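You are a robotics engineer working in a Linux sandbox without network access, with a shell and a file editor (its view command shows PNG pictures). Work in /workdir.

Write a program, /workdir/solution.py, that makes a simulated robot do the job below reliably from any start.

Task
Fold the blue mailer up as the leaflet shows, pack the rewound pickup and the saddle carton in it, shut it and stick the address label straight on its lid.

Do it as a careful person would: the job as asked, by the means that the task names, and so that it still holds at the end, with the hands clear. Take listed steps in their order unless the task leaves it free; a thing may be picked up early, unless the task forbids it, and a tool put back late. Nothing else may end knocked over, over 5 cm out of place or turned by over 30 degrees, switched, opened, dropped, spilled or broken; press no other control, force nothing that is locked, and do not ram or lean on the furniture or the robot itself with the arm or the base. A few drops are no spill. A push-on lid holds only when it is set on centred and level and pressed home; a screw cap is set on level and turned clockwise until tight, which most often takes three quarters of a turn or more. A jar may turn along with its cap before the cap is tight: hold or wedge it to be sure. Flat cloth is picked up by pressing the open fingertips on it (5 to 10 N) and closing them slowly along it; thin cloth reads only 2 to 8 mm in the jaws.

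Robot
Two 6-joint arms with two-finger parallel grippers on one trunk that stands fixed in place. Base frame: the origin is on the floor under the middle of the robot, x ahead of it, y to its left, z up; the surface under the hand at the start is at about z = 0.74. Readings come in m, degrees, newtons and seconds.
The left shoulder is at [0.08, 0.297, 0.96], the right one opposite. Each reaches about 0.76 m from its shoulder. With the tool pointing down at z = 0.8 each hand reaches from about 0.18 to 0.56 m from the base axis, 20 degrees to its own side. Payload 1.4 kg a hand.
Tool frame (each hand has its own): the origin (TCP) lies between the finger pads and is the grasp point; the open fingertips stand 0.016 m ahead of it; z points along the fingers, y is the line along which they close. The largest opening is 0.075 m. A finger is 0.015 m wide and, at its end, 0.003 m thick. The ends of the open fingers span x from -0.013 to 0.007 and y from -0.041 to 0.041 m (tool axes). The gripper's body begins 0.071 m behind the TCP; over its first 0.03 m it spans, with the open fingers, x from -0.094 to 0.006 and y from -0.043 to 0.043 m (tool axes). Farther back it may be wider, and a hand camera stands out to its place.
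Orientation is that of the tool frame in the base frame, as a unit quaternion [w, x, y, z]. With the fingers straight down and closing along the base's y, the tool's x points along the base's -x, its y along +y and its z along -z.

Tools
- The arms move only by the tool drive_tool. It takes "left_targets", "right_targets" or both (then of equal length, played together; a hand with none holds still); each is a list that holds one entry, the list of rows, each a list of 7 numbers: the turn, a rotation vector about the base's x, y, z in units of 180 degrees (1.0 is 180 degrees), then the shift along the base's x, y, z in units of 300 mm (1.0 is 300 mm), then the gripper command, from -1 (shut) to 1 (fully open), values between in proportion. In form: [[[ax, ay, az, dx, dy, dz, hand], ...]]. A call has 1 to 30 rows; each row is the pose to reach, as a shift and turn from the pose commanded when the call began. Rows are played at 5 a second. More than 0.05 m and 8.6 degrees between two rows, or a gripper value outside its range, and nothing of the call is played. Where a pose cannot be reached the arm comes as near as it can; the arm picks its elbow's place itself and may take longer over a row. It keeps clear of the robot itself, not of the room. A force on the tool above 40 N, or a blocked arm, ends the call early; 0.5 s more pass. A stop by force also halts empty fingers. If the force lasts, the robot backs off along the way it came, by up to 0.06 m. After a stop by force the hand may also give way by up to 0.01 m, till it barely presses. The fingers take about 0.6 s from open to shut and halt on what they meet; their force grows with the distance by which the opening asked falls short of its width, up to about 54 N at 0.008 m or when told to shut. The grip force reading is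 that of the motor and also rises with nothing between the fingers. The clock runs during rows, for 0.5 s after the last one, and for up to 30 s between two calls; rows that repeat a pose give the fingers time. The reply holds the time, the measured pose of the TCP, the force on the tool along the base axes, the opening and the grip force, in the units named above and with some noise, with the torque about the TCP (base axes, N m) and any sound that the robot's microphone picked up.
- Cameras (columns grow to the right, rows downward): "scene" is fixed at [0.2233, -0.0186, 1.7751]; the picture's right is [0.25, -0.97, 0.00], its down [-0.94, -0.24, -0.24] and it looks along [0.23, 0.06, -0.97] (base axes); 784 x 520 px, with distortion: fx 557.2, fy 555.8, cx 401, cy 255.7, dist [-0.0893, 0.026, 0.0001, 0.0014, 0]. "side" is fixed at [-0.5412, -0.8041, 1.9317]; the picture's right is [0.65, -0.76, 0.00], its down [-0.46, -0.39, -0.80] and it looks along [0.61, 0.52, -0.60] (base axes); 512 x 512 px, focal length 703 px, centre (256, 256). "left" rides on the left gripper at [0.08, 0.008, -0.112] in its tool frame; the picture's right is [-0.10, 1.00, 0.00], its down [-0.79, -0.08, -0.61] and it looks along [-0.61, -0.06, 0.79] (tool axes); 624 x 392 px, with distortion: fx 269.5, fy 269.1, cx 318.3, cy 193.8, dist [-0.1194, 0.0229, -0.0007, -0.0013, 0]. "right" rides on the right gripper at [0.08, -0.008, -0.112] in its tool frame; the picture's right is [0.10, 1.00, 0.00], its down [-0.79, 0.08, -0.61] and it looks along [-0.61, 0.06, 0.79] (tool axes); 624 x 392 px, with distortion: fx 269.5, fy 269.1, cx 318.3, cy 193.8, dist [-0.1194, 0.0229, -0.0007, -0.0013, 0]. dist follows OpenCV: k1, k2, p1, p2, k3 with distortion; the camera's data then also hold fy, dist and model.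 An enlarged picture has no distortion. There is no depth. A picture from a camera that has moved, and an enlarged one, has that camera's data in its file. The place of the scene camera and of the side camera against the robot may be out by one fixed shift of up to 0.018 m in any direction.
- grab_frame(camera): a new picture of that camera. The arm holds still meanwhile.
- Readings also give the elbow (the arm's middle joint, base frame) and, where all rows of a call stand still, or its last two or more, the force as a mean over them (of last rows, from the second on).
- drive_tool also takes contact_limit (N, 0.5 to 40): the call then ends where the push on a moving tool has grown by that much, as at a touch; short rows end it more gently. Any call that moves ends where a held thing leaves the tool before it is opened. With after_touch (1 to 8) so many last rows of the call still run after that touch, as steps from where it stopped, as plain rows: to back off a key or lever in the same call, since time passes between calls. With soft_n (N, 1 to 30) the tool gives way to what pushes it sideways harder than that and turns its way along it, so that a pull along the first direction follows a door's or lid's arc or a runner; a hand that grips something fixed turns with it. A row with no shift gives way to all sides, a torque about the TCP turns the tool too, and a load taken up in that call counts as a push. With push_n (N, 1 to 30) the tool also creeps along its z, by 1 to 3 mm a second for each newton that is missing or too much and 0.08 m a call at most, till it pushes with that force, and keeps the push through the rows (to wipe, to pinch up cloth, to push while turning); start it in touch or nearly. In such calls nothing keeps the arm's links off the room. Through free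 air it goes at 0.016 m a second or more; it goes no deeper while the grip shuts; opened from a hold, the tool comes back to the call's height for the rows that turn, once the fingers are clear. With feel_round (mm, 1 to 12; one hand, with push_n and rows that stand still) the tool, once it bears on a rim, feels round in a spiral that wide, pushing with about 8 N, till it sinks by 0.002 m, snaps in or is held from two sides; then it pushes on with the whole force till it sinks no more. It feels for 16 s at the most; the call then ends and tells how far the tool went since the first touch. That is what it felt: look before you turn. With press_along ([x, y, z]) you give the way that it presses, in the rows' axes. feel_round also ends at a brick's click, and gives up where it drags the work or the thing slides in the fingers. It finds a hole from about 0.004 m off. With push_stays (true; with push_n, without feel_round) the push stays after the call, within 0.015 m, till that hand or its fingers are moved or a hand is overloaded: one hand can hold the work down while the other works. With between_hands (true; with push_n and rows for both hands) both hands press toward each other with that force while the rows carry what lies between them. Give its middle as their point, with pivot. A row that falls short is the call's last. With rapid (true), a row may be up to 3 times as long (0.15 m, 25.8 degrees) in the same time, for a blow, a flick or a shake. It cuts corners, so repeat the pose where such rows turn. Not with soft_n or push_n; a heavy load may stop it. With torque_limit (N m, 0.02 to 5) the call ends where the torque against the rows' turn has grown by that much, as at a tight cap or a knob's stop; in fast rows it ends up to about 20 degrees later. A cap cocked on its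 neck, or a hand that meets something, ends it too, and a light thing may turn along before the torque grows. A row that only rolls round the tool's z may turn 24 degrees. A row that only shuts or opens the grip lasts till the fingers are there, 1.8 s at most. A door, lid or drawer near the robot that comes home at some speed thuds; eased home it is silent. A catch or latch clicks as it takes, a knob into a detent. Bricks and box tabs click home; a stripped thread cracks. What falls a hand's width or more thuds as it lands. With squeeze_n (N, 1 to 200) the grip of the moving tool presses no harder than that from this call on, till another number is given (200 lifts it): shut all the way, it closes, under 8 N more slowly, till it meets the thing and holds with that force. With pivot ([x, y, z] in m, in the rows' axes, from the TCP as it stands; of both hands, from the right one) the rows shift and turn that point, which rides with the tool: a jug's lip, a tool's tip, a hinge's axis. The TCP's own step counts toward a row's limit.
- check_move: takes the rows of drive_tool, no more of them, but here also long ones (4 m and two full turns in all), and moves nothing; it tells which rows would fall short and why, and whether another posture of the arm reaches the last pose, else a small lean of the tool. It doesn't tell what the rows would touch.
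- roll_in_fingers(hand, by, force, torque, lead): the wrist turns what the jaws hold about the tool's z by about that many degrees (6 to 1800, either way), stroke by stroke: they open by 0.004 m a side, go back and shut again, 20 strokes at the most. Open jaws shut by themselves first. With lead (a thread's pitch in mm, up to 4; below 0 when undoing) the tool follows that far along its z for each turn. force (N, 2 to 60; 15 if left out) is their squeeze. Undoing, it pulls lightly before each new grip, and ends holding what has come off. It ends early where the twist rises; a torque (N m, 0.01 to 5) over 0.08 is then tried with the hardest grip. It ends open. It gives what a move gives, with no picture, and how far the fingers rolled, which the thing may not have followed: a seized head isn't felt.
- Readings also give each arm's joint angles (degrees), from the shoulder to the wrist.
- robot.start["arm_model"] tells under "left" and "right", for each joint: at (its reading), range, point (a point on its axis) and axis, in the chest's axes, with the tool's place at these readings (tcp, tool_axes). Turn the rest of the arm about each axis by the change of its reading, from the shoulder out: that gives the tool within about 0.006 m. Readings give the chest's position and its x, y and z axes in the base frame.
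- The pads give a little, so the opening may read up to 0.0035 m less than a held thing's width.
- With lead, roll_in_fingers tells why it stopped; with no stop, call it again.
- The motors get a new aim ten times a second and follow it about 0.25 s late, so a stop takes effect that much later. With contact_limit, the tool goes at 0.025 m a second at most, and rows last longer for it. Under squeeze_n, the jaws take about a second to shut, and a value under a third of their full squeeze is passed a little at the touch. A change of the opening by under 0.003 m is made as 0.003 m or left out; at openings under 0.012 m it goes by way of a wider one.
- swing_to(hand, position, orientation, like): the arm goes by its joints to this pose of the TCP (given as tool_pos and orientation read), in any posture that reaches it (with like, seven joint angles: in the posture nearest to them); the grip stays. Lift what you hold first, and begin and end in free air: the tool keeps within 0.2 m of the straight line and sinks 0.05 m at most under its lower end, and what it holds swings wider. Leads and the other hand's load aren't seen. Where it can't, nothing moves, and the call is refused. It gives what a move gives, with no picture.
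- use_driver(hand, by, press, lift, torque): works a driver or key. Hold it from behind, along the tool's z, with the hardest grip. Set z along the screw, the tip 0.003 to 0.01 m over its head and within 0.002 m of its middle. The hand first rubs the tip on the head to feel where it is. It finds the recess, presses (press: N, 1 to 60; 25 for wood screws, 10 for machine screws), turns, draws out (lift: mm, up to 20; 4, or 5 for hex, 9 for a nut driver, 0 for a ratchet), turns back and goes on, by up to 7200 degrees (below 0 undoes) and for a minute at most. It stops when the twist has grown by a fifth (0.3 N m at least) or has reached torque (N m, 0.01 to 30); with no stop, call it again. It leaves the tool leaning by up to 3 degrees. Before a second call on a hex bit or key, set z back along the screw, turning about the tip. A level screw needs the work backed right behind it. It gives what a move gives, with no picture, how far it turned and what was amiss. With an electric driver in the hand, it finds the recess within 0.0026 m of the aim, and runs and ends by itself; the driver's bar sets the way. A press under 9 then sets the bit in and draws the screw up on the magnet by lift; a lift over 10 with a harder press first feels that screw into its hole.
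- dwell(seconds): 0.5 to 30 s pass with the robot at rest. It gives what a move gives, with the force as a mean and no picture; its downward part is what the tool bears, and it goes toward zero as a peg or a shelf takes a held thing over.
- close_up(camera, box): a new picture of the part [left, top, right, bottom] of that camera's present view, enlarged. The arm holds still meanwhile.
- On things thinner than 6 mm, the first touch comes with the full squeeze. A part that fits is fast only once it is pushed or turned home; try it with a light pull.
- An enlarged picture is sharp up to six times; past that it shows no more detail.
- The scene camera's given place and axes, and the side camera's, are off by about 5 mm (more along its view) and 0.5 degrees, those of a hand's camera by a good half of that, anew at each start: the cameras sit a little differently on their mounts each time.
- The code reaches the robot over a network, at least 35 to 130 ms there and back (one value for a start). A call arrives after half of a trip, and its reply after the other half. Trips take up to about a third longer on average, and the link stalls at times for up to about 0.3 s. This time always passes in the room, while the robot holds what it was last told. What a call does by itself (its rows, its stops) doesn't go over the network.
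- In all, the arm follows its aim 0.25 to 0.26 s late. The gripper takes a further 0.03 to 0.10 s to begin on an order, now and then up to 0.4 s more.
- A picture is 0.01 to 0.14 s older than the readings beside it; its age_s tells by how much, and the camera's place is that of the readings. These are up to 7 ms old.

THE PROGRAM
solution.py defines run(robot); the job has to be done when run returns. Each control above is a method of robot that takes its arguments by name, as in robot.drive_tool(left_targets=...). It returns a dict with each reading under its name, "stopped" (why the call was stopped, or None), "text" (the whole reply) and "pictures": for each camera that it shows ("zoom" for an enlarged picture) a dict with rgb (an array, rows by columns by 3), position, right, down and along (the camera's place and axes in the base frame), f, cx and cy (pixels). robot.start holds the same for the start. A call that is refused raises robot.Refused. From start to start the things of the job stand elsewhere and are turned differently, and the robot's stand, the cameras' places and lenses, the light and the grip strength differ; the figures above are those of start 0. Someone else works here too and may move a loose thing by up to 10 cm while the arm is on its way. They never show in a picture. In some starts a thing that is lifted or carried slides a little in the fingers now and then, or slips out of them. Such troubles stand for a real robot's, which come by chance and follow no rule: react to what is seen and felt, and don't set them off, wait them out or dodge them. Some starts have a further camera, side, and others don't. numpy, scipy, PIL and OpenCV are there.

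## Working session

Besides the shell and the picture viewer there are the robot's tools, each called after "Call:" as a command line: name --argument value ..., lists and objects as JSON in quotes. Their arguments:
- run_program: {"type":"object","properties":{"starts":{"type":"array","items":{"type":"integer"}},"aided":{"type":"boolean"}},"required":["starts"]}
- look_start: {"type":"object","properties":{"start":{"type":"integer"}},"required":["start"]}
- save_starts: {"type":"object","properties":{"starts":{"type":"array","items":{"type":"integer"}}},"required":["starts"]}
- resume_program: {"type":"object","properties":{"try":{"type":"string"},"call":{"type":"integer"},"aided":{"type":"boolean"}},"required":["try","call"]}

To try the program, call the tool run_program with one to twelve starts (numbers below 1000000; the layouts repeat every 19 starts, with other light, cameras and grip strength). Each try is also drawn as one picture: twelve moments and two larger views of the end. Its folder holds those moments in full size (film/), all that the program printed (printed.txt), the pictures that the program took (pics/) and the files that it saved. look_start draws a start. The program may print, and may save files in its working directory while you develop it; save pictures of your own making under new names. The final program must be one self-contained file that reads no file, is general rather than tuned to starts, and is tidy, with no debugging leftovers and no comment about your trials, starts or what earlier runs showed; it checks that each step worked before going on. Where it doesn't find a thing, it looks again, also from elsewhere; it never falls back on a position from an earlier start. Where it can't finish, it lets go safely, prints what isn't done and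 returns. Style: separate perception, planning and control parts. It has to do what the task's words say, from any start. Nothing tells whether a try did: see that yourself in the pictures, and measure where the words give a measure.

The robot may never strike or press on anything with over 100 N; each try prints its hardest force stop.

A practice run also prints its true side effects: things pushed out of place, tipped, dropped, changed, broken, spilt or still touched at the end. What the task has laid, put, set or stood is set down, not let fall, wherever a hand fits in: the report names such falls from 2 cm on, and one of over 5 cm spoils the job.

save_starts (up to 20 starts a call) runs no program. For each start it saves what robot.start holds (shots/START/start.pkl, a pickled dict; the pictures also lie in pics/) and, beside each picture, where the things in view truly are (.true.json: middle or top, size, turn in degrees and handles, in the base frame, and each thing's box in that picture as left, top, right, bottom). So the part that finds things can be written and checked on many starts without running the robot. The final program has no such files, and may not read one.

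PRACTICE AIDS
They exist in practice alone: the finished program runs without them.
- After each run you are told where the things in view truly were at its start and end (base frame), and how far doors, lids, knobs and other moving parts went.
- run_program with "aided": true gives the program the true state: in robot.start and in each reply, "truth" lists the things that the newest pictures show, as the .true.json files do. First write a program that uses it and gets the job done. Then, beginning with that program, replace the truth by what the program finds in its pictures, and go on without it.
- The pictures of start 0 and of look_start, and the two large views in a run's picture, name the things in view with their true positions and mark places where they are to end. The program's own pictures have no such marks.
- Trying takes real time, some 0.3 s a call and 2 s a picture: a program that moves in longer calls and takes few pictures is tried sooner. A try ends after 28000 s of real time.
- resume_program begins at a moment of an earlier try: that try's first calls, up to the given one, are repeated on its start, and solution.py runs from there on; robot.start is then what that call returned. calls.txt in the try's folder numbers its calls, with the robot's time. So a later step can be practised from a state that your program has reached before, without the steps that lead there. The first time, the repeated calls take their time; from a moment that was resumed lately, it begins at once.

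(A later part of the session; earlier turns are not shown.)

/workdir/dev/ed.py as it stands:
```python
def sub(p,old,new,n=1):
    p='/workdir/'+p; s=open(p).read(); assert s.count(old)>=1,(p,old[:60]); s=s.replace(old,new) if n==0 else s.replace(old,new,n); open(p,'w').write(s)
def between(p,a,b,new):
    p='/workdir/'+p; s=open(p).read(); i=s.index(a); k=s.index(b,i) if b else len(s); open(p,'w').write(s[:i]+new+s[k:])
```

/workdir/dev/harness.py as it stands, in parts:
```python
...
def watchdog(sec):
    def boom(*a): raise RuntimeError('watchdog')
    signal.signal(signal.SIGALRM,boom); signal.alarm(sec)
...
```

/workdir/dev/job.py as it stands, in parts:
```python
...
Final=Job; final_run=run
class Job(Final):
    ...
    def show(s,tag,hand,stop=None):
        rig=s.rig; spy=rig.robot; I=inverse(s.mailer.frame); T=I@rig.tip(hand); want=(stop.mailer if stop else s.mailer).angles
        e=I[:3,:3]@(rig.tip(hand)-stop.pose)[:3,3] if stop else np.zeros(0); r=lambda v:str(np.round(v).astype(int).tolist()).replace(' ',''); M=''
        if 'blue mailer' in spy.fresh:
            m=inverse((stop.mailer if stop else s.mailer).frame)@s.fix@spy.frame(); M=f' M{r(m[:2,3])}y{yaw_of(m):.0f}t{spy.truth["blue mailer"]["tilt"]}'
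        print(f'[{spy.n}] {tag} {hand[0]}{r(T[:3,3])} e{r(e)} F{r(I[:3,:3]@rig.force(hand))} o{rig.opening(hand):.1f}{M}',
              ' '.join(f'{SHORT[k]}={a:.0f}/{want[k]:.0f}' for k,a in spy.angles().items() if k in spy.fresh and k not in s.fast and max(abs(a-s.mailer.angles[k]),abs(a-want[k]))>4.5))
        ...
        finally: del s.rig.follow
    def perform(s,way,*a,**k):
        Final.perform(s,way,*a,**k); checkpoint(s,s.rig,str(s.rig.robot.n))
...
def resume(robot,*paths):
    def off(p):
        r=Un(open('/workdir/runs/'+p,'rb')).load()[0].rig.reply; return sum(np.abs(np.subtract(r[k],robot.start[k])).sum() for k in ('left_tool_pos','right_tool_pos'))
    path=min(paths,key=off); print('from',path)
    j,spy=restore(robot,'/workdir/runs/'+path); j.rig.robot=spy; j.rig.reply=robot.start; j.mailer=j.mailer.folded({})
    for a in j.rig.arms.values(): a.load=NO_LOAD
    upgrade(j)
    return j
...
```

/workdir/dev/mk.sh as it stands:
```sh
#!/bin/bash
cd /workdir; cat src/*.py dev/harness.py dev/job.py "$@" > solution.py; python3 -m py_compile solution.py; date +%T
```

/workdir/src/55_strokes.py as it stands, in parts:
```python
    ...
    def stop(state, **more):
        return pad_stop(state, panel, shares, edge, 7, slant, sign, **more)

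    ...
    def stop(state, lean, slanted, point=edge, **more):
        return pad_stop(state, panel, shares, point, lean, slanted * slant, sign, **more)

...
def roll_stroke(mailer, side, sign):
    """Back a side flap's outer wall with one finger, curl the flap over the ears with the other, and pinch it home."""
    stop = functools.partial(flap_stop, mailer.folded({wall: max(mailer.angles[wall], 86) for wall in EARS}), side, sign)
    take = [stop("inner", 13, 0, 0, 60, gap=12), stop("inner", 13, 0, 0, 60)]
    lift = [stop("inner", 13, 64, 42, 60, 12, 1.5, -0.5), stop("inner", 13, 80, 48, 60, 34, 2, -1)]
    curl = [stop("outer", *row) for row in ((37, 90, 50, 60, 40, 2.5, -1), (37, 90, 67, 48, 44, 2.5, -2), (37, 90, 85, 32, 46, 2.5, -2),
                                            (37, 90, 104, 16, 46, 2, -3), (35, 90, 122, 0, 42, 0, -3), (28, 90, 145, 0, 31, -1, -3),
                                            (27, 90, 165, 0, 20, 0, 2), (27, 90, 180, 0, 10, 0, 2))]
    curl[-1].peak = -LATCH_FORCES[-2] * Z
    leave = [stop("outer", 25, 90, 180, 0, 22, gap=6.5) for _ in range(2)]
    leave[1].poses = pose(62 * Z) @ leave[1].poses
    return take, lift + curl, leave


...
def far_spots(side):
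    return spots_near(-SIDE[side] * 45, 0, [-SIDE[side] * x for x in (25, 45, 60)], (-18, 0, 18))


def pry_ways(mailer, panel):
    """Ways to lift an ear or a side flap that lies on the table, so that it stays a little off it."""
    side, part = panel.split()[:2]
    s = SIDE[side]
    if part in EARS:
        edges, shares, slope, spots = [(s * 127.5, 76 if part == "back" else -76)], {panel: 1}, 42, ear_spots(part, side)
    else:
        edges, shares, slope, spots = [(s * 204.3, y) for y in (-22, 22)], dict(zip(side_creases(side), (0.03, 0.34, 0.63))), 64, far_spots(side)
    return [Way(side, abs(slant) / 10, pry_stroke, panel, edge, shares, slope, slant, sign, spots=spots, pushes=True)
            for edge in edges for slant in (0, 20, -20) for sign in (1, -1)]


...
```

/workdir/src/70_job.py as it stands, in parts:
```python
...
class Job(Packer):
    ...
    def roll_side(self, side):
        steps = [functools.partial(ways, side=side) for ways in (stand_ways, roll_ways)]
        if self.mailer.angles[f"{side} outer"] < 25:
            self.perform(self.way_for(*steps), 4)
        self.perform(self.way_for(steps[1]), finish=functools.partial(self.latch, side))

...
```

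```bash
cd /workdir && cat src/50_planning.py src/57_places.py
```

```text
# ======================================================================================
# Planning: clearances, the hand's attitude along a stroke, routes through free air
# ======================================================================================

CLEAR = np.minimum(2 + 0.08 * BALL_BACK, 11)
CLEAR_IN_TOUCH = np.where(BALL_BACK < 10, -99, np.minimum(0.07 * BALL_BACK - 2, 6))
CLEAR_OF_ROBOT = 14.0
AMPLE = 25.0
FIRM = 6.0


class Stop:
    """A station of a stroke: the poses that may serve, and what the hand does and meets there."""

    def __init__(self, poses, mailer, opening=0.0, force=(0, 0, 0), touch=(), ignore=(), cost=0.0, speed=50.0, toward=None):
        self.poses = np.reshape(poses, (-1, 4, 4))
        self.cost = cost + np.zeros(len(self.poses))
        self.mailer, self.touch, self.ignore = mailer, touch, ignore
        self.opening, self.force, self.speed = opening, np.array(force, float), speed
        self.pose, self.apart, self.toward, self.peak = self.poses[0], False, toward, None

    def at(self, frame):
        """The same stop with the mailer lying elsewhere; one that is apart from the mailer stays where it is."""
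        shift, moved = np.eye(4) if self.apart else frame @ inverse(self.mailer.frame), copy.copy(self)
        moved.poses, moved.pose, moved.force = shift @ self.poses, shift @ self.pose, shift[:3, :3] @ self.force
        moved.mailer = self.mailer.moved(frame)
        return moved


class Room:
    """What the arms have to keep clear of, besides the mailer and each other, and the least slack that a stroke may have."""

    def __init__(self, blocks=(), near_edge=0.0, left_edge=np.inf):
        self.blocks, self.near_edge, self.left_edge, self.least = dict(blocks), near_edge, left_edge, -6.0

    def lenient(self):
        """For carrying out what has been planned, although the mailer is then seen to lie a little differently."""
        room = copy.copy(self)
        room.least = 2 * self.least
        return room

    def slack(self, balls, mailer, touch=(), ignore=(), others=None):
        """For each posture, how much more room its spheres have than they need (AMPLE at most)."""
        points = balls.reshape(-1, 3)
        radii, clear, in_touch = (np.tile(a, len(balls)) for a in (BALL_RADII, CLEAR, CLEAR_IN_TOUCH))
        lowest = points[:, 2] - radii - clear
        slack = np.minimum(points[:, 2] - radii - mailer.frame[2, 3] - (in_touch if "table" in touch else clear), AMPLE)

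        def limit(top, distances, needed):
            low = np.flatnonzero(lowest < top + AMPLE)
            slack[low] = np.minimum(slack[low], distances(points[low], radii[low]) - radii[low] - needed[low])

        limit(PLATFORM.top, lambda at, _: PLATFORM.distances(at), np.maximum(clear, CLEAR_OF_ROBOT))
        for name, block in self.blocks.items():
            if name not in ignore:
                limit(block.top, lambda at, _: block.distances(at), in_touch if name in touch else clear)
        for touched, needed in ((True, in_touch), (False, clear)):
            names = [name for name in PANELS if (name in touch) == touched and name not in ignore]
            limit(mailer.top(), lambda at, r: mailer.distances(at, names, r + AMPLE + 11), needed)
        slack = slack.reshape(len(balls), -1).min(1)
        if others is not None:
            free = np.flatnonzero(slack > self.least)
            slack[free] = np.minimum(slack[free], gaps(balls[free], others) - CLEAR_OF_ROBOT)
        return slack


def gaps(balls, others):
    """The least distance between each posture's spheres and those of the other arm's postures."""
    coarse = (BALL_BACK > 30) | (np.arange(len(BALL_BACK)) % 6 == 0)
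    mine, radii = balls[:, coarse] - others[0, 0], BALL_RADII[coarse]
    least = np.full(len(balls), np.inf)
    for other in others[:, coarse] - others[0, 0]:
        low, high = (other - radii[:, None]).min(0), (other + radii[:, None]).max(0)
        near = (np.maximum(low - mine, mine - high).max(-1) < radii + CLEAR_OF_ROBOT + AMPLE)
        points = mine[near]
        squares = (points ** 2).sum(1) + (other ** 2).sum(1)[:, None] - 2 * other @ points.T
        distances = np.full(near.shape, np.inf, np.float32)
        distances[near] = (np.sqrt(np.maximum(squares, 0)) - radii[:, None]).min(0, initial=np.inf)
        least = np.minimum(least, (distances - radii).min(1))
    return least


def rate(arm, room, stop, chosen, others):
    """What speaks against some of a stop's poses: nearness to joint limits and obstacles.

    For a firm push the motors aim well beyond the pose, and the robot refuses aims that would meet itself."""
    q, joint_slack = arm.solve(stop.poses[chosen])
    cost = np.where(joint_slack < 6 + room.least / 2, np.inf, np.maximum(16 - joint_slack, 0) ** 2 / 50)
    open_ = np.flatnonzero(np.isfinite(cost))
    if len(open_):
        slack = room.slack(arm.balls(q[open_], stop.opening), stop.mailer, stop.touch, stop.ignore, others)
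        force, free = stop.force if stop.peak is None else stop.peak, slack > room.least
        if np.linalg.norm(force) > FIRM and free.any():
            balls = arm.balls(arm.aim(q[open_[free]], force), stop.opening)
            apart = (PLATFORM.distances(balls.reshape(-1, 3)).reshape(len(balls), -1) - BALL_RADII).min(1)
            apart = apart if others is None else np.minimum(apart, gaps(balls, others) + 5)
            slack[free] = np.minimum(slack[free], apart - CLEAR_OF_ROBOT)
        cost[open_] += np.where(slack <= room.least, np.inf, np.maximum(10 - slack, 0) ** 2 / 60 + np.maximum(-slack, 0) * 2)
    return cost


def plan_stroke(arm, room, stops, others=None):
    """Choose a pose at each stop so that the hand keeps clear and turns little; gives the cost, in which the worst stop counts more."""
    trail, total, before = [], None, None
    for stop in stops:
        axes = stop.poses[:, :3, :3].reshape(-1, 9).astype(np.float32)
        if before is None:
            best, came = np.zeros(len(axes)), np.zeros(len(axes), int)
        else:
            squares = np.maximum(3 - axes @ before.T, 0) * 3283
            through = np.where((squares < 33 ** 2) | (squares.size == 1), squares / 500 + np.sqrt(squares) / 40, np.inf) + total
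            best, came = through.min(1), through.argmin(1)
        chosen = np.flatnonzero(np.isfinite(best + stop.cost))
        tightness = rate(arm, room, stop, chosen, others)
        cost = best[chosen] + stop.cost[chosen] + tightness
        keep = np.argsort(cost)[:min(np.isfinite(cost).sum(), 700)]
        if not len(keep):
            return np.inf
        chosen, total = chosen[keep], cost[keep].astype(np.float32)
        trail.append((chosen, came[chosen], tightness[keep]))
        before = axes[chosen]
    place, worst = 0, 0
    for stop, (chosen, came, tightness) in zip(stops[::-1], trail[::-1]):
        stop.pose, worst, place = stop.poses[chosen[place]], max(worst, tightness[place]), came[place]
    return float(total[0] / len(stops) + worst / 4)


def plan_route(arm, room, mailer, start, goal, others):
    """A way through free air between two (pose, opening) pairs, as stops; slow where it is narrow."""
    def state(tip, opening):
        return np.r_[arm.solve(tip)[0], opening]

    def slack(states):
        return room.slack(arm.balls(states[:, :6], states[:, 6]), mailer, others=others)

    def places(states):
        return arm.forward(states[:, :6])[:, :3, 3]

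    def needed(states):
        from_ends = np.linalg.norm(places(states)[:, None] - places(ends), axis=-1)
        return np.minimum((np.minimum(end_slack, 6) - 1.5 + 0.15 * from_ends).min(1), margin)

    def leg(a, b):
        states = a + (b - a) * np.linspace(0, 1, int(np.linalg.norm((b - a) * weights) / 7) + 2)[:, None]
        room_left = slack(states)
        short = needed(states) - room_left
        return states, room_left, states[short.argmax()] if short.max() > 0 else None

    def waypoints(count):
        tips = []
        for tip, _ in (start, goal):
            ways = (-tip[:3, 2], Z, unit(Z - tip[:3, 2]), unit(Z + arm.mirror * Y), unit(Z - X), unit(0.2 * Z + arm.mirror * Y))
            tips += [pose(away * way) @ tip for away in (20, 50, 100, 170) for way in ways]
            for away in np.geomspace(12, 220, count):
                tips.append(pose(away * unit(random.normal(0, 1, 3) + 0.6 * Z)) @ tip @ small_motion([0, 0, 0, *random.normal(0, away / 14, 3)]))
        spots = random.uniform((250, 60, 880), (480, 400, 1060), (60, 3)) * (1, arm.mirror, 1)
        openings = [start[1]] * (len(tips) // 2) + [goal[1]] * (len(tips) // 2 + len(spots))
        q, joint_slack = arm.solve(np.array(tips + [natural_pose(arm, spot, *random.normal(0, (20, 20, 50))) for spot in spots]))
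        states = np.c_[q, openings]
        return np.concatenate([ends, states[(joint_slack > 6) & (slack(states) > needed(states))]])

    def search(nodes, power):
        """Try the shortest way through some nodes; drop its blocked legs, shun others that pass near them, and try again."""
        squares, legs = (((nodes[:, None] - nodes) * weights) ** 2).sum(-1) + 1e-6, {}
        lengths = squares ** (power / 2) + 25
        for _ in range(150 * power):
            before, way = dijkstra(lengths, indices=1, return_predecessors=True)[1], [0]
            if before[0] < 0:
                break
            while way[-1] != 1:
                way.append(before[way[-1]])
            pairs = list(zip(way, way[1:]))
            legs |= {pair: leg(*nodes[list(pair)]) for pair in pairs if pair not in legs}
            blocked = [pair for pair in pairs if legs[pair][2] is not None]
            if not blocked:
                return nodes[way], [legs[pair][:2] for pair in pairs]
            for pair in blocked:
                off = (((nodes - legs[pair][2]) * weights) ** 2).sum(1)
                toward = off[:, None] - off + squares
                share = np.clip(toward / squares / 2, 0, 1)
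                lengths *= 1 + 0.6 * (off[:, None] + share * (share * squares - toward) < 30 ** 2)
                lengths[pair] = lengths[pair[::-1]] = 0
        return None

    weights = np.array([380, 380, 330, 240, 190, 110, 0.6])
    ends = np.array([state(*start), state(*goal)])
    end_slack, random = slack(ends), np.random.default_rng(0)
    for count, power, margin in ((0, 1, 6), (60, 2, 6), (0, 1, 2), (80, 2, 2), (250, 2, -1)):
        found = search(waypoints(count), power)
        if found:
            break
    else:
        raise Setback(f"no free way for the {arm.name} arm")
    stops = []
    for states, room_left in search(np.concatenate([ends, found[0][1:-1]]), 1)[1]:
        speeds = np.clip(50 + 9 * np.array([room_left[max(i - 5, 0):i + 6].min() for i in range(len(states))]), 45, 260)
        stops += [Stop(tip, mailer, opening, speed=speed) for tip, opening, speed in zip(arm.forward(states[:, :6]), states[:, 6], speeds)][1:]
    for stop in stops[-2:]:
        stop.speed = min(stop.speed, 60)
    return stops


def natural_pose(arm, position, pitch=0.0, sideways=0.0, roll=0.0):
    """Fingers down in the arm's own plane, then pitched outward, swung sideways and rolled."""
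    heading = np.degrees(np.arctan2(*(np.asarray(position)[:2] - arm.root[:2])[::-1]))
    return pose(position, turn(Z, heading) @ turn(Y, -pitch) @ turn(X, sideways) @ turn(Z, roll) @ DOWN)


# ======================================================================================
# Planning: which way to do a step, and where the mailer has to lie for it
# ======================================================================================

FAR_ENOUGH = 330.0


class Way:
    """One way to do a step: the hand, what speaks against it, and how its strokes follow from the mailer.

    The strokes are three lists of stops: to take up the card, to bend it, and to leave it. Meanwhile the other hand presses
    the card down at one of the spots, or takes one of the holds. A way that lifts a panel needs it a little off the table."""

    def __init__(self, hand, cost, maker, *details, spots=(), holds=(), lifts=None, pushes=False):
        self.hand, self.cost, self.maker, self.details = hand, cost, maker, details
        self.spots, self.holds, self.lifts, self.pushes = spots, holds, lifts, pushes

    def strokes(self, mailer):
        return self.maker(mailer, *self.details)


def best_way(arms, room, mailer, ways, others=None, helped=False):
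    """The cheapest way that works, alone or with the other hand's help: (cost, way, its strokes with their poses chosen)."""
    rated = []
    for way in sorted(ways, key=lambda way: way.cost):
        if way.cost < min([np.inf] + [entry[0] for entry in rated]) + 3 * helped:
            strokes = way.strokes(mailer)
            rated.append((way.cost + plan_stroke(arms[way.hand], room, sum(strokes, []), others), way, strokes))
    best = (np.inf, None, None)
    for cost, way, strokes in sorted(rated, key=lambda entry: entry[0])[:6]:
        if cost < best[0] - 1.5 * helped:
            cost += best_help(arms, room, way, sum(strokes, []))[0] if helped else 0
            best = (cost, way, strokes) if cost < best[0] else best
    return best


def swept(arm, stops):
    """The arm's spheres at some stops, also where it aims at those with a firm push."""
    postures = [(arm.solve(stop.pose)[0], stop) for stop in stops]
    postures += [(arm.aim(q, stop.force), stop) for q, stop in postures if np.linalg.norm(stop.force) > FIRM]
    return arm.balls(np.array([q for q, _ in postures]), np.array([stop.opening for _, stop in postures]))


def grips(stops):
    """Whether these stops end with the fingers shut on the card."""
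    return stops[-1].opening == 0 < stops[0].opening


def in_place(stops):
    """Those of a way's stops that the other hand helps with: of a way that slides the mailer, just taking hold."""
    if np.allclose(stops[0].mailer.frame, stops[-1].mailer.frame):
        return stops
    return stops[:1 + [stop.opening for stop in stops].index(0)]


def best_help(arms, room, way, stops):
    """What the other hand does best during a way's stops, a pinning stop or a way to hold, and what that adds to their cost."""
    stops = in_place(stops)
    arm, other, mailer = arms[way.hand], arms[OTHER[way.hand]], stops[0].mailer
    free, path, states = plan_stroke(arm, room, stops), swept(arm, stops), [stop.mailer for stop in stops[2::2]]
    best = (np.inf if way.spots or way.holds else 0, None)

    def weigh(help_, cost, held):
        return (cost + plan_stroke(arm, room, stops, swept(other, [held])) - free if cost < best[0] and free < np.inf else np.inf), help_

    for aside in (0, 15, 28, 40) if way.spots else ():
        pin = pin_stop(mailer, way.spots, SIDE[other.name] * aside)
        if best[0] > aside / 20:
            best = min(best, weigh(pin, plan_pin(other, room, pin, states, None if aside else path) + aside ** 2 / 1200, pin), key=lambda entry: entry[0])
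    for hold in way.holds:
        if best[0] > hold.cost:
            take, there, back = hold.strokes(mailer)
            best = min(best, weigh(hold, hold.cost + plan_stroke(other, room, take + there + back), (take + there)[-1]), key=lambda entry: entry[0])
    return best


HAND_OUTLINE = np.array([(x, y, -104) for x in (-81, -7) for y in (-30, 30)] + [(87, 0, -138), (-44, 0, -140), (-44, 0, -181)])
CARD_MARKS = [(name, point) for name, point, _, _ in outline_marks(14)]


def card_points(mailer):
    """Points along the edges of all panels, in the mailer's own frame."""
    frames = mailer.moved(np.eye(4)).panel_frames()
    return np.array([apply(frames[name], point) for name, point in CARD_MARKS])


def clear_places(room, mailer):
    """Poses on the table to which the mailer can slide without touching anything, its own first."""
    places = np.array([flat_pose(x, y, yaw, TABLE) for x in range(260, 441, 20) for y in range(-180, 181, 20)
                       for yaw in range(-130, -49, 10)])
    needed = np.array([(x, y, 0, 1) for x in (-135, 135) for y in (-100, 100)]).T
    corners = places @ needed
    places = places[(corners[:, 0].min(1) > room.near_edge - 25) & (corners[:, 1].max(1) < room.left_edge - 10)]
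    points = card_points(mailer)
    blocks = [*room.blocks.values(), PLATFORM]

    def gap(frames):
        moved = (points @ np.swapaxes(frames[:, :3, :3], 1, 2) + frames[:, None, :3, 3]).reshape(-1, 3).astype(np.float32)
        return np.array([block.distances(moved).reshape(len(frames), -1).min(1) for block in blocks]).T

    now = gap(mailer.frame[None])
    for share in (1, 0.75, 0.5, 0.25):
        if len(places):
            least = 14 if share == 1 else np.minimum(now, 10) - 1
            places = places[(gap(np.array([blend(mailer.frame, place, share) for place in places])) > least).all(1)]
    return np.concatenate([mailer.frame[None], places])


def joint_costs(arm, stops, places):
    """For each place of the mailer, a first guess at a stroke's cost from the joints' limits and the platform."""
    costs, shifts = np.zeros(len(places)), places @ inverse(stops[0].mailer.frame)
    stops = [stop for stop in stops if not stop.apart]
    for stop in stops[:1] + stops[:0:-3]:
        left = np.flatnonzero(np.isfinite(costs))
        poses = shifts[left, None] @ stop.poses[np.argsort(stop.cost)[:60]]
        outline = (poses[..., None, :3, 3] + HAND_OUTLINE @ np.swapaxes(poses[..., :3, :3], -1, -2)).reshape(-1, 3)
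        clear = PLATFORM.distances(outline).reshape(*poses.shape[:2], len(HAND_OUTLINE)).min(-1) > 26
        slack = np.where(clear, arm.solve(poses)[1], 0).max(1)
        costs[left] = np.maximum(costs[left], np.where(slack < 5, np.inf, np.maximum(20 - slack, 0) ** 2 / 100))
    return costs


def find_place(arms, room, mailer, needs):
    """Where to slide the mailer so that each need is met by one of its (way, stops): (cost, pose, ways)."""
    places = clear_places(room, mailer)
    apart = np.linalg.norm(places[:, None, :2, 3] - places[:, :2, 3], axis=-1) + 150 * np.linalg.norm(places[:, None, :2, 0] - places[:, :2, 0], axis=-1)
    travel = apart[0] / 200 + 0.5 * (apart[0] > 0)
    guesses = [np.array([way.cost + joint_costs(arms[way.hand], stops, places) for way, stops in need]) for need in needs]
    best, found = (np.inf, None, None), 0
    for _ in range(150):
        totals = travel + sum(guess.min(0) for guess in guesses)
        k = totals.argmin()
        if totals[k] >= best[0] or found > 5:
            break
        cost, ways = travel[k], []
        for need, guess in zip(needs, guesses):
            i = guess[:, k].argmin()
            way, stops = need[i]
            ways.append(way)
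            stops = [stop.at(places[k]) for stop in stops]
            cost += way.cost + plan_stroke(arms[way.hand], room, stops)
            cost += best_help(arms, room, way, stops)[0] / 2 if cost < best[0] else 0
            if not np.isfinite(cost):
                guess[i] += 0.1 + 0.5 * (apart[k] < 45)
                guess[:, apart[k] < 45] += 0.05
                guess[i, k] = np.inf
                break
        else:
            best, found, travel[k] = min(best, (cost, places[k], ways), key=lambda x: x[0]), found + 1, np.inf
    return best


def carried(way, goal):
    """A way of gripping the card, with the mailer slid to another place before it is let go."""
    def strokes(mailer):
        take, there, back = way.strokes(mailer)
        return take, there + carry((take + there)[-1], goal), [stop.at(goal) for stop in back]
    return Way(way.hand, way.cost, strokes, spots=way.spots, lifts=way.lifts)


def place_for(arms, room, mailer, steps):
    """Where the mailer lies best for the first of some steps, and for as many of the next as may be."""
    needs, state = [], mailer
    for step in steps:
        needs.append([(way, sum(way.strokes(state), [])) for way in step(state)])
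        state = needs[-1][0][1][-1].mailer
    found = [find_place(arms, room, mailer, needs[:count]) for count in range(1, len(needs) + 1)]
    return min(enumerate(found), key=lambda entry: entry[1][0] - 4.5 * entry[0])[1][1]


def distance_from_work(mailer, frame):
    """How far a thing lies from where the blank is now, and from where it and the hands will be."""
    at = frame[:3, 3]
    return min(2.2 * mailer.distances(at[None])[0] + 100, *(np.linalg.norm((at - middle)[:2]) for middle in (mailer.point(0, 0), (350, 0, 0))))


def parking_places(arm, room, mailer, name):
    """Free places on the table for a thing within an arm's reach, as (pose, cost), the farthest from the work first."""
    outline = box_corners(np.add(SIZES[name], (0, 24, 0)) * (1, 1, 0), (0, 0, 8))
    outline = np.concatenate([outline * (share, 1, 1) for share in (1, 0.5, 0)])
    places, others = [], [mailer] + [block for other, block in room.blocks.items() if other != name]
    for x, y, yaw in itertools.product(range(220, 601, 20), room.left_edge - np.arange(40, 170, 15), (0, 45, 90, 135)):
        frame = flat_pose(x, y, yaw, TABLE)
        points = apply(frame, outline)
        on_table = points[:, 1].max() < room.left_edge - 8 and points[:, 0].min() > room.near_edge + 15
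        in_reach = arm.solve(natural_pose(arm, frame[:3, 3], 12))[1] > 9
        if on_table and in_reach and all(thing.distances(points).min() > 18 for thing in others):
            places.append((frame, max(FAR_ENOUGH - distance_from_work(mailer, frame), 0) / 12 + abs(x - 480) / 150))
    return sorted(places, key=lambda place: place[1])
```

```bash
cd /workdir && python3 - <<'E'
import sys; sys.path.insert(0,'dev')
from ed import *
sub('src/55_strokes.py','''    lift = [stop("inner", 13, 64, 42, 60, 12, 1.5, -0.5), stop("inner", 13, 80, 48, 60, 34, 2, -1)]
    curl = [stop("outer", *row) for row in ((37, 90, 50, 60, 40, 2.5, -1), (37, 90, 67, 48, 44, 2.5, -2), (37, 90, 85, 32, 46, 2.5, -2),
                                            (37, 90, 104, 16, 46, 2, -3), (35, 90, 122, 0, 42, 0, -3), (28, 90, 145, 0, 31, -1, -3),
                                            (27, 90, 165, 0, 20, 0, 2), (27, 90, 180, 0, 10, 0, 2))]''','''    lift = [stop("inner", 13, 64, 42, 60, 12, 1.5, -0.5), stop("inner", 13, 80, 48, 60, 28, 2, -1)]
    curl = [stop("outer", *row) for row in ((44, 90, 55, 60, 31, 3, -2), (41, 90, 80, 50, 30, 2.5, -4), (40, 90, 110, 38, 26, 1.5, -5),
                                            (39, 90, 135, 24, 22, 0.5, -5), (37, 90, 154, 10, 19, 0, -4), (33, 90, 169, 0, 14, 0, -2),
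                                            (28, 90, 180, 0, 10, 0, 0))]''')
E
cat > dev/r.py <<'E'
def run(robot):
    watchdog(900); j=resume(robot,'094_start6/ck_198.pkl'); j.every=1
    f=j.rig.follow
    def latch(side,hand,pinch):
        def follow(h,st,*a,**k):
            r=f(h,st,*a,**k); j.show('latch',h,st[-1]); return r
        j.rig.follow=follow
        Final.latch(j,side,hand,pinch); del j.rig.follow
    j.latch=latch
    j.roll_side('left')
E
dev/mk.sh dev/r.py
```

```text
04:23:59
```

Call:
resume_program --try "094_start6" --call 198 --aided true

```text
start 6: the program crashed; ended at 668 s after 45 calls; force stops 0; side effects: ret box right front ear is still touched; ret box right back ear is still touched; picture: runs/095_start6/film.png
truly, at the start (base frame, m): blue mailer middle [0.386, -0.112, 0.741], turned -69.0 degrees; rewound pickup middle [0.363, 0.195, 0.748], turned -5.0 degrees; blue mailer inside top [0.39, -0.11, 0.743], turned -69.0 degrees; saddle carton middle [0.483, 0.137, 0.748], turned -30.0 degrees; address label middle [0.448, -0.36, 0.815], turned -127.0 degrees; blue mailer left inner wall middle [0.323, 0.053, 0.741], turned to -0.0 degrees (shut 90.0, open 0.0); blue mailer right front ear middle [0.349, -0.236, 0.741], turned to -0.0 degrees (shut 90.0, open 0.0); blue mailer left wall top middle [0.334, 0.023, 0.741], turned to -0.0 degrees (shut 90.0, open 0.0); blue mailer left outer wall middle [0.346, -0.007, 0.741], turned to -0.0 degrees (shut 90.0, open 0.0); blue mailer front wall middle [0.311, -0.141, 0.741], turned to 0.0 degrees (shut 90.0, open 0.0); blue mailer right outer wall middle [0.426, -0.217, 0.741], turned to -0.0 degrees (shut 90.0, open 0.0); blue mailer right wall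 top middle [0.438, -0.247, 0.741], turned to -0.0 degrees (shut 90.0, open 0.0); blue mailer left back ear middle [0.423, 0.012, 0.741], turned to 0.0 degrees (shut 90.0, open 0.0); blue mailer left front ear middle [0.276, -0.045, 0.741], turned to -0.0 degrees (shut 90.0, open 0.0); blue mailer right inner wall middle [0.449, -0.277, 0.741], turned to -0.0 degrees (shut 90.0, open 0.0); blue mailer right back ear middle [0.497, -0.179, 0.741], turned to 0.0 degrees (shut 90.0, open 0.0)
truly, at the end (base frame, m): blue mailer middle [0.416, -0.065, 0.744], turned -99.0 degrees; rewound pickup middle [0.498, 0.233, 0.748], turned -89.0 degrees; blue mailer inside top [0.42, -0.065, 0.746], turned -99.0 degrees; saddle carton middle [0.581, 0.235, 0.748], turned 1.0 degrees; address label middle [0.448, -0.36, 0.815], turned -127.0 degrees; blue mailer left inner wall middle [0.431, 0.023, 0.809], turned to 74.6 degrees (shut 90.0, open 0.0); blue mailer right front ear middle [0.374, -0.138, 0.77], turned to 94.1 degrees (shut 90.0, open 0.0); blue mailer right back ear middle [0.433, -0.15, 0.77], turned to 87.4 degrees (shut 90.0, open 0.0); blue mailer left wall top middle [0.435, 0.05, 0.798], turned to 34.6 degrees (shut 90.0, open 0.0); blue mailer left front ear middle [0.4, 0.018, 0.775], turned to 89.1 degrees (shut 90.0, open 0.0); blue mailer left outer wall middle [0.432, 0.034, 0.771], turned to 53.5 degrees (shut 90.0, open 0.0); blue mailer right outer wall middle [0.398, -0.176, 0.742], turned to 2.3 degrees (shut 90.0, open 0.0); blue mailer left back ear middle [0.459, 0.01, 0.775], turned to 84.5 degrees (shut 90.0, open 0.0); blue mailer left lid wing middle [0.487, 0.014, 0.855], turned to -0.0 degrees (shut 90.0, open 0.0); blue mailer right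 lid wing middle [0.457, -0.169, 0.849], turned to -0.0 degrees (shut 90.0, open 0.0); blue mailer right wall top middle [0.393, -0.208, 0.742], turned to 0.4 degrees (shut 90.0, open 0.0)
truly, parts that move: blue mailer left inner wall turns from 90 (shut) to 0 (open) degrees: -0 at the start, -0 to 133.5 on the way, 74.6 at the end; blue mailer right front ear turns from 90 (shut) to 0 (open) degrees: -0 at the start, -9 to 155.3 on the way, 94.1 at the end; blue mailer left wall top turns from 90 (shut) to 0 (open) degrees: -0 at the start, -0 to 60.9 on the way, 34.6 at the end; blue mailer left outer wall turns from 90 (shut) to 0 (open) degrees: -0 at the start, -0 to 94.3 on the way, 53.5 at the end; blue mailer front wall turns from 90 (shut) to 0 (open) degrees: 0 at the start, 0 to 139.1 on the way, 88.3 at the end; blue mailer right outer wall turns from 90 (shut) to 0 (open) degrees: -0 at the start, -1.4 to 2.3 on the way, 2.3 at the end; blue mailer right wall top turns from 90 (shut) to 0 (open) degrees: -0 at the start, -0 to 1.5 on the way, 0.4 at the end; blue mailer left back ear turns from 90 (shut) to 0 (open) degrees: 0 at the start, -4.5 to 135.3 on the way, 84.5 at the end
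6/90
[226] latch l[-83,1,33] e[-4,1,4] F[1,3,1] o8.6 M[-1,0]y0t0 li=124/90 lt=54/90
[227] latch l[-83,-1,25] e[-4,-1,0] F[-1,0,10] o8.8 M[-1,0]y0t0 li=119/90 lt=60/90
[228] latch l[-84,-5,14] e[-4,-5,-9] F[-1,2,11] o9.0 M[-1,0]y0t0 li=119/90 lt=61/90
[229] latch l[-82,0,23] e[-2,0,-6] F[3,4,-3] o14.8 M[-1,0]y0t1 li=121/90 lt=51/90
[230] latch l[-83,-2,23] e[-4,-2,-7] F[-1,1,0] o8.0 M[-1,0]y0t1 li=122/90 lt=57/90
[231] latch l[-81,-2,23] e[-2,-2,-7] F[0,0,-3] o15.2 M[-1,0]y0t0 li=120/90 lt=52/90
[232] latch l[-83,-2,23] e[-4,-2,-6] F[1,2,0] o8.8 M[-1,0]y0t0 li=120/90 lt=60/90
[233] latch l[-83,-5,20] e[-4,-5,-6] F[0,0,10] o9.0 M[-1,0]y0t0 li=119/90 lt=61/90
[234] latch l[-84,-9,10] e[-5,-9,-14] F[0,1,11] o9.0 M[-1,0]y0t0 li=119/90 lt=61/90
[235] latch l[-81,-4,22] e[-1,-4,-7] F[1,1,-2] o14.8 M[-1,0]y1t1 li=121/90 lt=52/90
[236] latch l[-83,-5,22] e[-4,-5,-7] F[0,1,1] o8.2 M[-1,0]y1t1 li=122/90 lt=57/90
[237] latch l[-81,-4,23] e[-1,-4,-7] F[0,-1,0] o15.2 M[-1,0]y1t1 li=120/90 lt=52/90
[238] latch l[-83,-4,23] e[-4,-4,-6] F[0,0,0] o8.8 M[-1,0]y0t1 li=120/90 lt=59/90
[239] latch l[-84,-7,18] e[-4,-7,-7] F[-1,0,9] o8.8 M[-1,-1]y1t0 li=119/90 lt=60/90
[240] latch l[-82,-3,24] e[-2,-3,-6] F[1,1,-2] o13.4 M[-1,-1]y1t1 li=122/90 lt=52/90
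[241] 1/2 l[-79,-2,24] e[1,-2,-2] F[0,0,0] o22.4 M[-1,-1]y1t0 li=113/90 lt=50/90
[242] 2/2 l[-81,-4,83] e[-1,-4,-6] F[1,-1,-2] o23.0 M[-1,-1]y1t2 li=75/90 lt=35/90 lo=54/90
[243] seen l d[1,0,5]y1 front=90 back=83 lo=42!54 lt=92?8!35 li=89?7!75
Traceback (most recent call last):
  File "solution.py", line 2894, in run
    j.roll_side('left')
    ~~~~~~~~~~~^^^^^^^^
  File "solution.py", line 2525, in roll_side
    self.perform(self.way_for(steps[1]), finish=functools.partial(self.latch, side))
    ~~~~~~~~~~~~^^^^^^^^^^^^^^^^^^^^^^^^^^^^^^^^^^^^^^^^^^^^^^^^^^^^^^^^^^^^^^^^^^^^
  File "solution.py", line 2783, in perform
    Final.perform(s,way,*a,**k); checkpoint(s,s.rig,str(s.rig.robot.n))
                                 ~~~~~~~~~~^^^^^^^^^^^^^^^^^^^^^^^^^^^^
  File "solution.py", line 2698, in checkpoint
    with open(f'ck_{name}.pkl','wb') as f: Pk(f).dump((obj,spy.n,spy.truth))
                                           ~~~~~~~~~~^^^^^^^^^^^^^^^^^^^^^^^
AttributeError: Can't get local object 'run.<locals>.latch'
```

```bash
cd /workdir && head -34 runs/095_start6/printed.txt | cut -c1-170
```

```text
from 094_start6/ck_198.pkl
cost 7.1
l ['left', -1] 13 1.0
WAY right brace_stroke['right',42,0] (413,-67,-100) 42@0c-180
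[202] seen r d[-1,1,0]y-0 front=79 back=69 lo=51 lt=13?9!4 li=23?8!27
[203] 1/2 r[64,6,78] e[-1,1,1] F[0,0,0] o52.0 M[0,0]y0t0 lt=4/13
[204] 2/2 r[66,2,58] e[2,-3,-2] F[0,-2,4] o52.0 M[0,0]y0t0 lt=4/13
[205] 1/3 r[67,-1,55] e[2,-5,-4] F[0,-2,7] o51.6 M[0,0]y0t0 lt=4/13
[206] 2/3 r[67,0,52] e[3,-3,-4] F[0,1,9] o36.0 M[0,0]y0t0 lt=4/13
[207] 3/3 r[68,-1,46] e[3,-1,-5] F[1,-1,12] o20.6 M[0,0]y0t0 lt=4/13
WAY left roll_stroke['left',-1] (414,-66,-100) 64@-146c-63 61@-132c-57 46@-116c-71 40@-90c-90
[210] seen l d[5,0,-1]y-0 front=87 back=82 lo=47 lt=10!4 li=22!27
[211] 1/2 l[-146,0,60] e[0,0,1] F[-1,-2,1] o0.0 M[-2,0]y0t0 li=27/22 lt=4/10
[212] 2/2 l[-135,1,62] e[-1,1,0] F[-1,1,0] o0.0 M[-2,0]y0t0 li=27/22 lt=4/10
[213] 1/9 l[-104,-4,63] e[1,-4,-4] F[-1,1,-2] o11.6 M[-2,0]y0t0 li=27/22 lt=4/42 lo=79/64
[214] 2/9 l[-87,-4,62] e[0,-4,1] F[-3,-2,2] o28.4 M[-2,0]y0t0 li=36/22 lt=10/48 lo=90/80
[215] 3/9 l[-81,-3,60] e[-2,-3,1] F[-5,-1,4] o31.6 M[-2,0]y0t0 li=48/22 lt=15/55 lo=90/90
[216] 4/9 l[-79,4,56] e[-3,4,3] F[-5,-1,5] o29.2 M[-2,0]y0t0 li=66/22 lt=21/80 lo=90/90
[217] 5/9 l[-79,3,50] e[-3,3,1] F[-3,1,4] o25.8 M[-2,0]y0t0 li=89/22 lt=33/90 lo=90/90
[218] 6/9 l[-81,-1,40] e[-5,-1,-5] F[0,0,3] o20.8 M[-2,0]y0t0 li=126/45 lt=26/90 lo=89/90
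[219] 7/9 l[-80,-3,36] e[-4,-3,-4] F[-2,-1,3] o18.2 M[-2,0]y0t0 li=134/64 lt=25/90 lo=90/90
  !![220] stopped in row 4 (left hand): the held thing left the tool; the commanded pose is now the measured one ['stopped in row 4 (left hand): the held thing left the t
[222] 8/9 l[-81,-3,35] e[-3,-3,1] F[-2,-3,3] o13.6 M[-1,0]y0t0 li=127/79 lt=41/90 lo=90/90
[223] 9/9 l[-82,-2,35] e[-2,-2,6] F[0,1,1] o11.0 M[-1,0]y0t0 li=125/90 lt=49/90 lo=90/90
[224] latch l[-83,-1,35] e[-3,-1,5] F[0,-2,3] o8.0 M[-1,0]y0t0 li=123/90 lt=56/90
[225] latch l[-81,1,33] e[-1,1,4] F[0,-1,3] o14.8 M[-1,0]y0t0 li=122/90 lt=46/90
[226] latch l[-83,1,33] e[-4,1,4] F[1,3,1] o8.6 M[-1,0]y0t0 li=124/90 lt=54/90
[227] latch l[-83,-1,25] e[-4,-1,0] F[-1,0,10] o8.8 M[-1,0]y0t0 li=119/90 lt=60/90
[228] latch l[-84,-5,14] e[-4,-5,-9] F[-1,2,11] o9.0 M[-1,0]y0t0 li=119/90 lt=61/90
[229] latch l[-82,0,23] e[-2,0,-6] F[3,4,-3] o14.8 M[-1,0]y0t1 li=121/90 lt=51/90
[230] latch l[-83,-2,23] e[-4,-2,-7] F[-1,1,0] o8.0 M[-1,0]y0t1 li=122/90 lt=57/90
[231] latch l[-81,-2,23] e[-2,-2,-7] F[0,0,-3] o15.2 M[-1,0]y0t0 li=120/90 lt=52/90
[232] latch l[-83,-2,23] e[-4,-2,-6] F[1,2,0] o8.8 M[-1,0]y0t0 li=120/90 lt=60/90
[233] latch l[-83,-5,20] e[-4,-5,-6] F[0,0,10] o9.0 M[-1,0]y0t0 li=119/90 lt=61/90
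```

```bash
cd /workdir && python3 - <<'E'
import sys; sys.path.insert(0,'dev')
from ed import *
sub('src/55_strokes.py','(0.03, 0.34, 0.63))), 64, far_spots(side)','(0.03, 0.27, 0.7))), 48, far_spots(side)')
sub('dev/job.py','''    def perform(s,way,*a,**k):''','''    def latch(s,side,hand,pinch):
        f=s.rig.follow
        def follow(h,st,*a,**k):
            r=f(h,st,*a,**k); s.show('latch',h,st[-1]); return r
        if s.every<9: s.rig.follow=follow
        try: Final.latch(s,side,hand,pinch)
        finally: s.rig.__dict__.pop('follow',0)
    def perform(s,way,*a,**k):''')
E
cat > dev/r.py <<'E'
def run(robot):
    watchdog(900); j=resume(robot,'094_start6/ck_fold_ears.pkl'); j.every=1; j.loud=1
    j.roll_side('left')
E
dev/mk.sh dev/r.py
```

```text
04:32:15
```

Call:
resume_program --try "094_start6" --call 170 --aided true

```text
start 6: the program ran to its end; ended at 692 s after 90 calls; force stops 0; side effects: ret box right front ear is still touched; ret box right back ear is still touched; picture: runs/096_start6/film.png
truly, at the start (base frame, m): blue mailer middle [0.386, -0.112, 0.741], turned -69.0 degrees; rewound pickup middle [0.363, 0.195, 0.748], turned -5.0 degrees; blue mailer inside top [0.39, -0.11, 0.743], turned -69.0 degrees; saddle carton middle [0.483, 0.137, 0.748], turned -30.0 degrees; address label middle [0.448, -0.36, 0.815], turned -127.0 degrees; blue mailer left inner wall middle [0.323, 0.053, 0.741], turned to -0.0 degrees (shut 90.0, open 0.0); blue mailer right front ear middle [0.349, -0.236, 0.741], turned to -0.0 degrees (shut 90.0, open 0.0); blue mailer left wall top middle [0.334, 0.023, 0.741], turned to -0.0 degrees (shut 90.0, open 0.0); blue mailer left outer wall middle [0.346, -0.007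, 0.741], turned to -0.0 degrees (shut 90.0, open 0.0); blue mailer front wall middle [0.311, -0.141, 0.741], turned to 0.0 degrees (shut 90.0, open 0.0); blue mailer right outer wall middle [0.426, -0.217, 0.741], turned to -0.0 degrees (shut 90.0, open 0.0); blue mailer right wall top middle [0.438, -0.247, 0.741], turned to -0.0 degrees (shut 90.0, open 0.0); blue mailer left back ear middle [0.423, 0.012, 0.741], turned to 0.0 degrees (shut 90.0, open 0.0); blue mailer left front ear middle [0.276, -0.045, 0.741], turned to -0.0 degrees (shut 90.0, open 0.0); blue mailer right inner wall middle [0.449, -0.277, 0.741], turned to -0.0 degrees (shut 90.0, open 0.0); blue mailer right back ear middle [0.497, -0.179, 0.741], turned to 0.0 degrees (shut 90.0, open 0.0)
truly, at the end (base frame, m): blue mailer middle [0.418, -0.069, 0.741], turned -99.0 degrees; rewound pickup middle [0.498, 0.233, 0.748], turned -89.0 degrees; blue mailer inside top [0.422, -0.069, 0.743], turned -99.0 degrees; saddle carton middle [0.581, 0.235, 0.748], turned 1.0 degrees; address label middle [0.448, -0.36, 0.815], turned -127.0 degrees; blue mailer left wall top middle [0.431, 0.011, 0.8], turned to 79.5 degrees (shut 90.0, open 0.0); blue mailer right back ear middle [0.435, -0.154, 0.77], turned to 85.0 degrees (shut 90.0, open 0.0); blue mailer right front ear middle [0.375, -0.142, 0.77], turned to 90.4 degrees (shut 90.0, open 0.0); blue mailer left inner wall middle [0.431, 0.007, 0.773], turned to 99.6 degrees (shut 90.0, open 0.0); blue mailer left outer wall middle [0.432, 0.014, 0.771], turned to 89.6 degrees (shut 90.0, open 0.0); blue mailer left front ear middle [0.401, 0.015, 0.77], turned to 89.4 degrees (shut 90.0, open 0.0); blue mailer right outer wall middle [0.399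, -0.18, 0.742], turned to 0.8 degrees (shut 90.0, open 0.0); blue mailer left lid wing middle [0.491, 0.014, 0.85], turned to -0.0 degrees (shut 90.0, open 0.0); blue mailer left back ear middle [0.461, 0.005, 0.77], turned to 89.4 degrees (shut 90.0, open 0.0); blue mailer right lid wing middle [0.46, -0.17, 0.85], turned to -0.0 degrees (shut 90.0, open 0.0); blue mailer right wall top middle [0.394, -0.211, 0.742], turned to 0.3 degrees (shut 90.0, open 0.0)
truly, parts that move: blue mailer left inner wall turns from 90 (shut) to 0 (open) degrees: -0 at the start, -0 to 112.4 on the way, 99.6 at the end; blue mailer right front ear turns from 90 (shut) to 0 (open) degrees: -0 at the start, -9 to 155.3 on the way, 90.4 at the end; blue mailer left wall top turns from 90 (shut) to 0 (open) degrees: -0 at the start, -0 to 97.9 on the way, 79.5 at the end; blue mailer left outer wall turns from 90 (shut) to 0 (open) degrees: -0 at the start, -0 to 101.2 on the way, 89.6 at the end; blue mailer front wall turns from 90 (shut) to 0 (open) degrees: 0 at the start, 0 to 139.1 on the way, 87.1 at the end; blue mailer right outer wall turns from 90 (shut) to 0 (open) degrees: -0 at the start, -1.4 to 1.1 on the way, 0.8 at the end; blue mailer right wall top turns from 90 (shut) to 0 (open) degrees: -0 at the start, -0 to 1.5 on the way, 0.3 at the end; blue mailer left back ear turns from 90 (shut) to 0 (open) degrees: 0 at the start, -4.5 to 135.3 on the way, 89.4 at the end
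ow 5 (left hand): the held thing left the tool; the commanded pose is now the measured one']
[231] 7/9 l[-75,4,45] e[1,4,5] F[-1,-1,5] o18.4 M[4,2]y-0t0 li=53/64 lt=98/90 lo=89/90
[232] 8/9 l[-75,4,44] e[2,4,9] F[-1,-2,6] o15.4 M[4,2]y-0t0 li=64/79 lt=97/90 lo=89/90
[233] 9/9 l[-75,5,44] e[4,5,15] F[-3,-4,7] o14.6 M[4,2]y-0t0 li=67/90 lt=94/90 lo=90/90
[234] latch l[-75,5,44] e[4,5,15] F[-3,-4,6] o14.6 M[4,2]y-0t0 li=67/90
[235] latch l[-76,7,42] e[3,7,12] F[1,0,3] o16.6 M[4,2]y-0t0 li=62/90 lt=98/90
[236] latch l[-76,6,41] e[4,6,12] F[-1,-1,6] o16.6 M[4,2]y-0t0 li=62/90 lt=98/90
[237] latch l[-75,4,39] e[4,4,14] F[-2,-4,17] o16.6 M[4,2]y-0t0 li=62/90 lt=98/90
[238] latch l[-77,3,37] e[3,3,14] F[-2,-6,24] o16.6 M[4,2]y-0t0 li=62/90 lt=98/90
[239] latch l[-76,2,26] e[3,2,5] F[0,-2,20] o20.0 M[4,2]y-0t0 li=62/90 lt=98/90
[240] latch l[-76,3,26] e[4,3,7] F[-1,-3,23] o20.4 M[4,2]y-0t0 li=62/90 lt=98/90
[241] latch l[-74,7,34] e[6,7,4] F[0,2,-1] o16.8 M[4,2]y-0t0 li=81/90 lt=85/90
[242] latch l[-77,4,32] e[3,4,3] F[0,0,0] o8.6 M[4,0]y1t0 li=112/90 lt=68/90
[243] latch l[-75,3,31] e[4,3,2] F[1,0,0] o14.8 M[4,0]y1t0 li=99/90 lt=72/90
[244] latch l[-77,3,31] e[2,3,2] F[2,2,0] o8.6 M[4,0]y1t0 li=112/90 lt=68/90
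[245] latch l[-78,2,29] e[1,2,4] F[-1,-2,12] o8.6 M[4,0]y1t0 li=112/90 lt=68/90
[246] latch l[-79,0,27] e[1,0,4] F[-2,-3,19] o8.8 M[4,0]y1t0 li=111/90 lt=69/90
[247] latch l[-80,-1,26] e[-1,-1,4] F[-2,-3,23] o8.8 M[4,0]y1t0 li=109/90 lt=72/90
[248] latch l[-81,0,25] e[-1,0,6] F[-2,-4,24] o8.8 M[4,0]y1t0 li=105/90 lt=76/90
[249] latch l[-81,-3,26] e[-1,-3,-3] F[-1,-1,-3] o15.0 M[4,1]y1t0 li=101/90 lt=78/90
[250] latch l[-79,-3,26] e[1,-3,-4] F[-1,0,1] o8.8 M[4,1]y1t0 li=102/90 lt=78/90
[251] latch l[-79,-4,26] e[0,-4,-4] F[0,0,0] o14.8 M[4,1]y1t0 li=101/90 lt=78/90
[252] latch l[-79,-4,26] e[1,-4,-4] F[1,1,-1] o8.8 M[4,1]y1t0 li=102/90 lt=78/90
[253] latch l[-79,-6,23] e[0,-6,-2] F[-1,-1,12] o8.8 M[4,1]y1t0 li=102/90 lt=78/90
[254] latch l[-80,-7,21] e[-1,-7,-2] F[-1,-1,19] o8.8 M[4,1]y1t0 li=102/90 lt=78/90
[255] latch l[-81,-8,21] e[-1,-8,-1] F[-2,-4,21] o8.8 M[4,1]y1t0 li=101/90 lt=79/90
[256] latch l[-81,-8,21] e[-1,-8,1] F[-2,-6,23] o8.8 M[4,1]y1t0 li=101/90 lt=79/90
  !![257] None ['heard: click']
[257] latch l[-81,-5,22] e[-1,-5,-7] F[1,0,-2] o14.8 M[4,1]y-0t0 li=100/90 lt=80/90
[258] 1/2 l[-80,-4,23] e[0,-4,-3] F[1,1,0] o21.8 M[4,1]y-0t0 
[259] 2/2 l[-81,-4,81] e[-1,-4,-7] F[0,0,0] o21.8 M[4,1]y1t0 
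[260] seen l d[1,1,2]y1 front=87 back=84
CK 260 260
```

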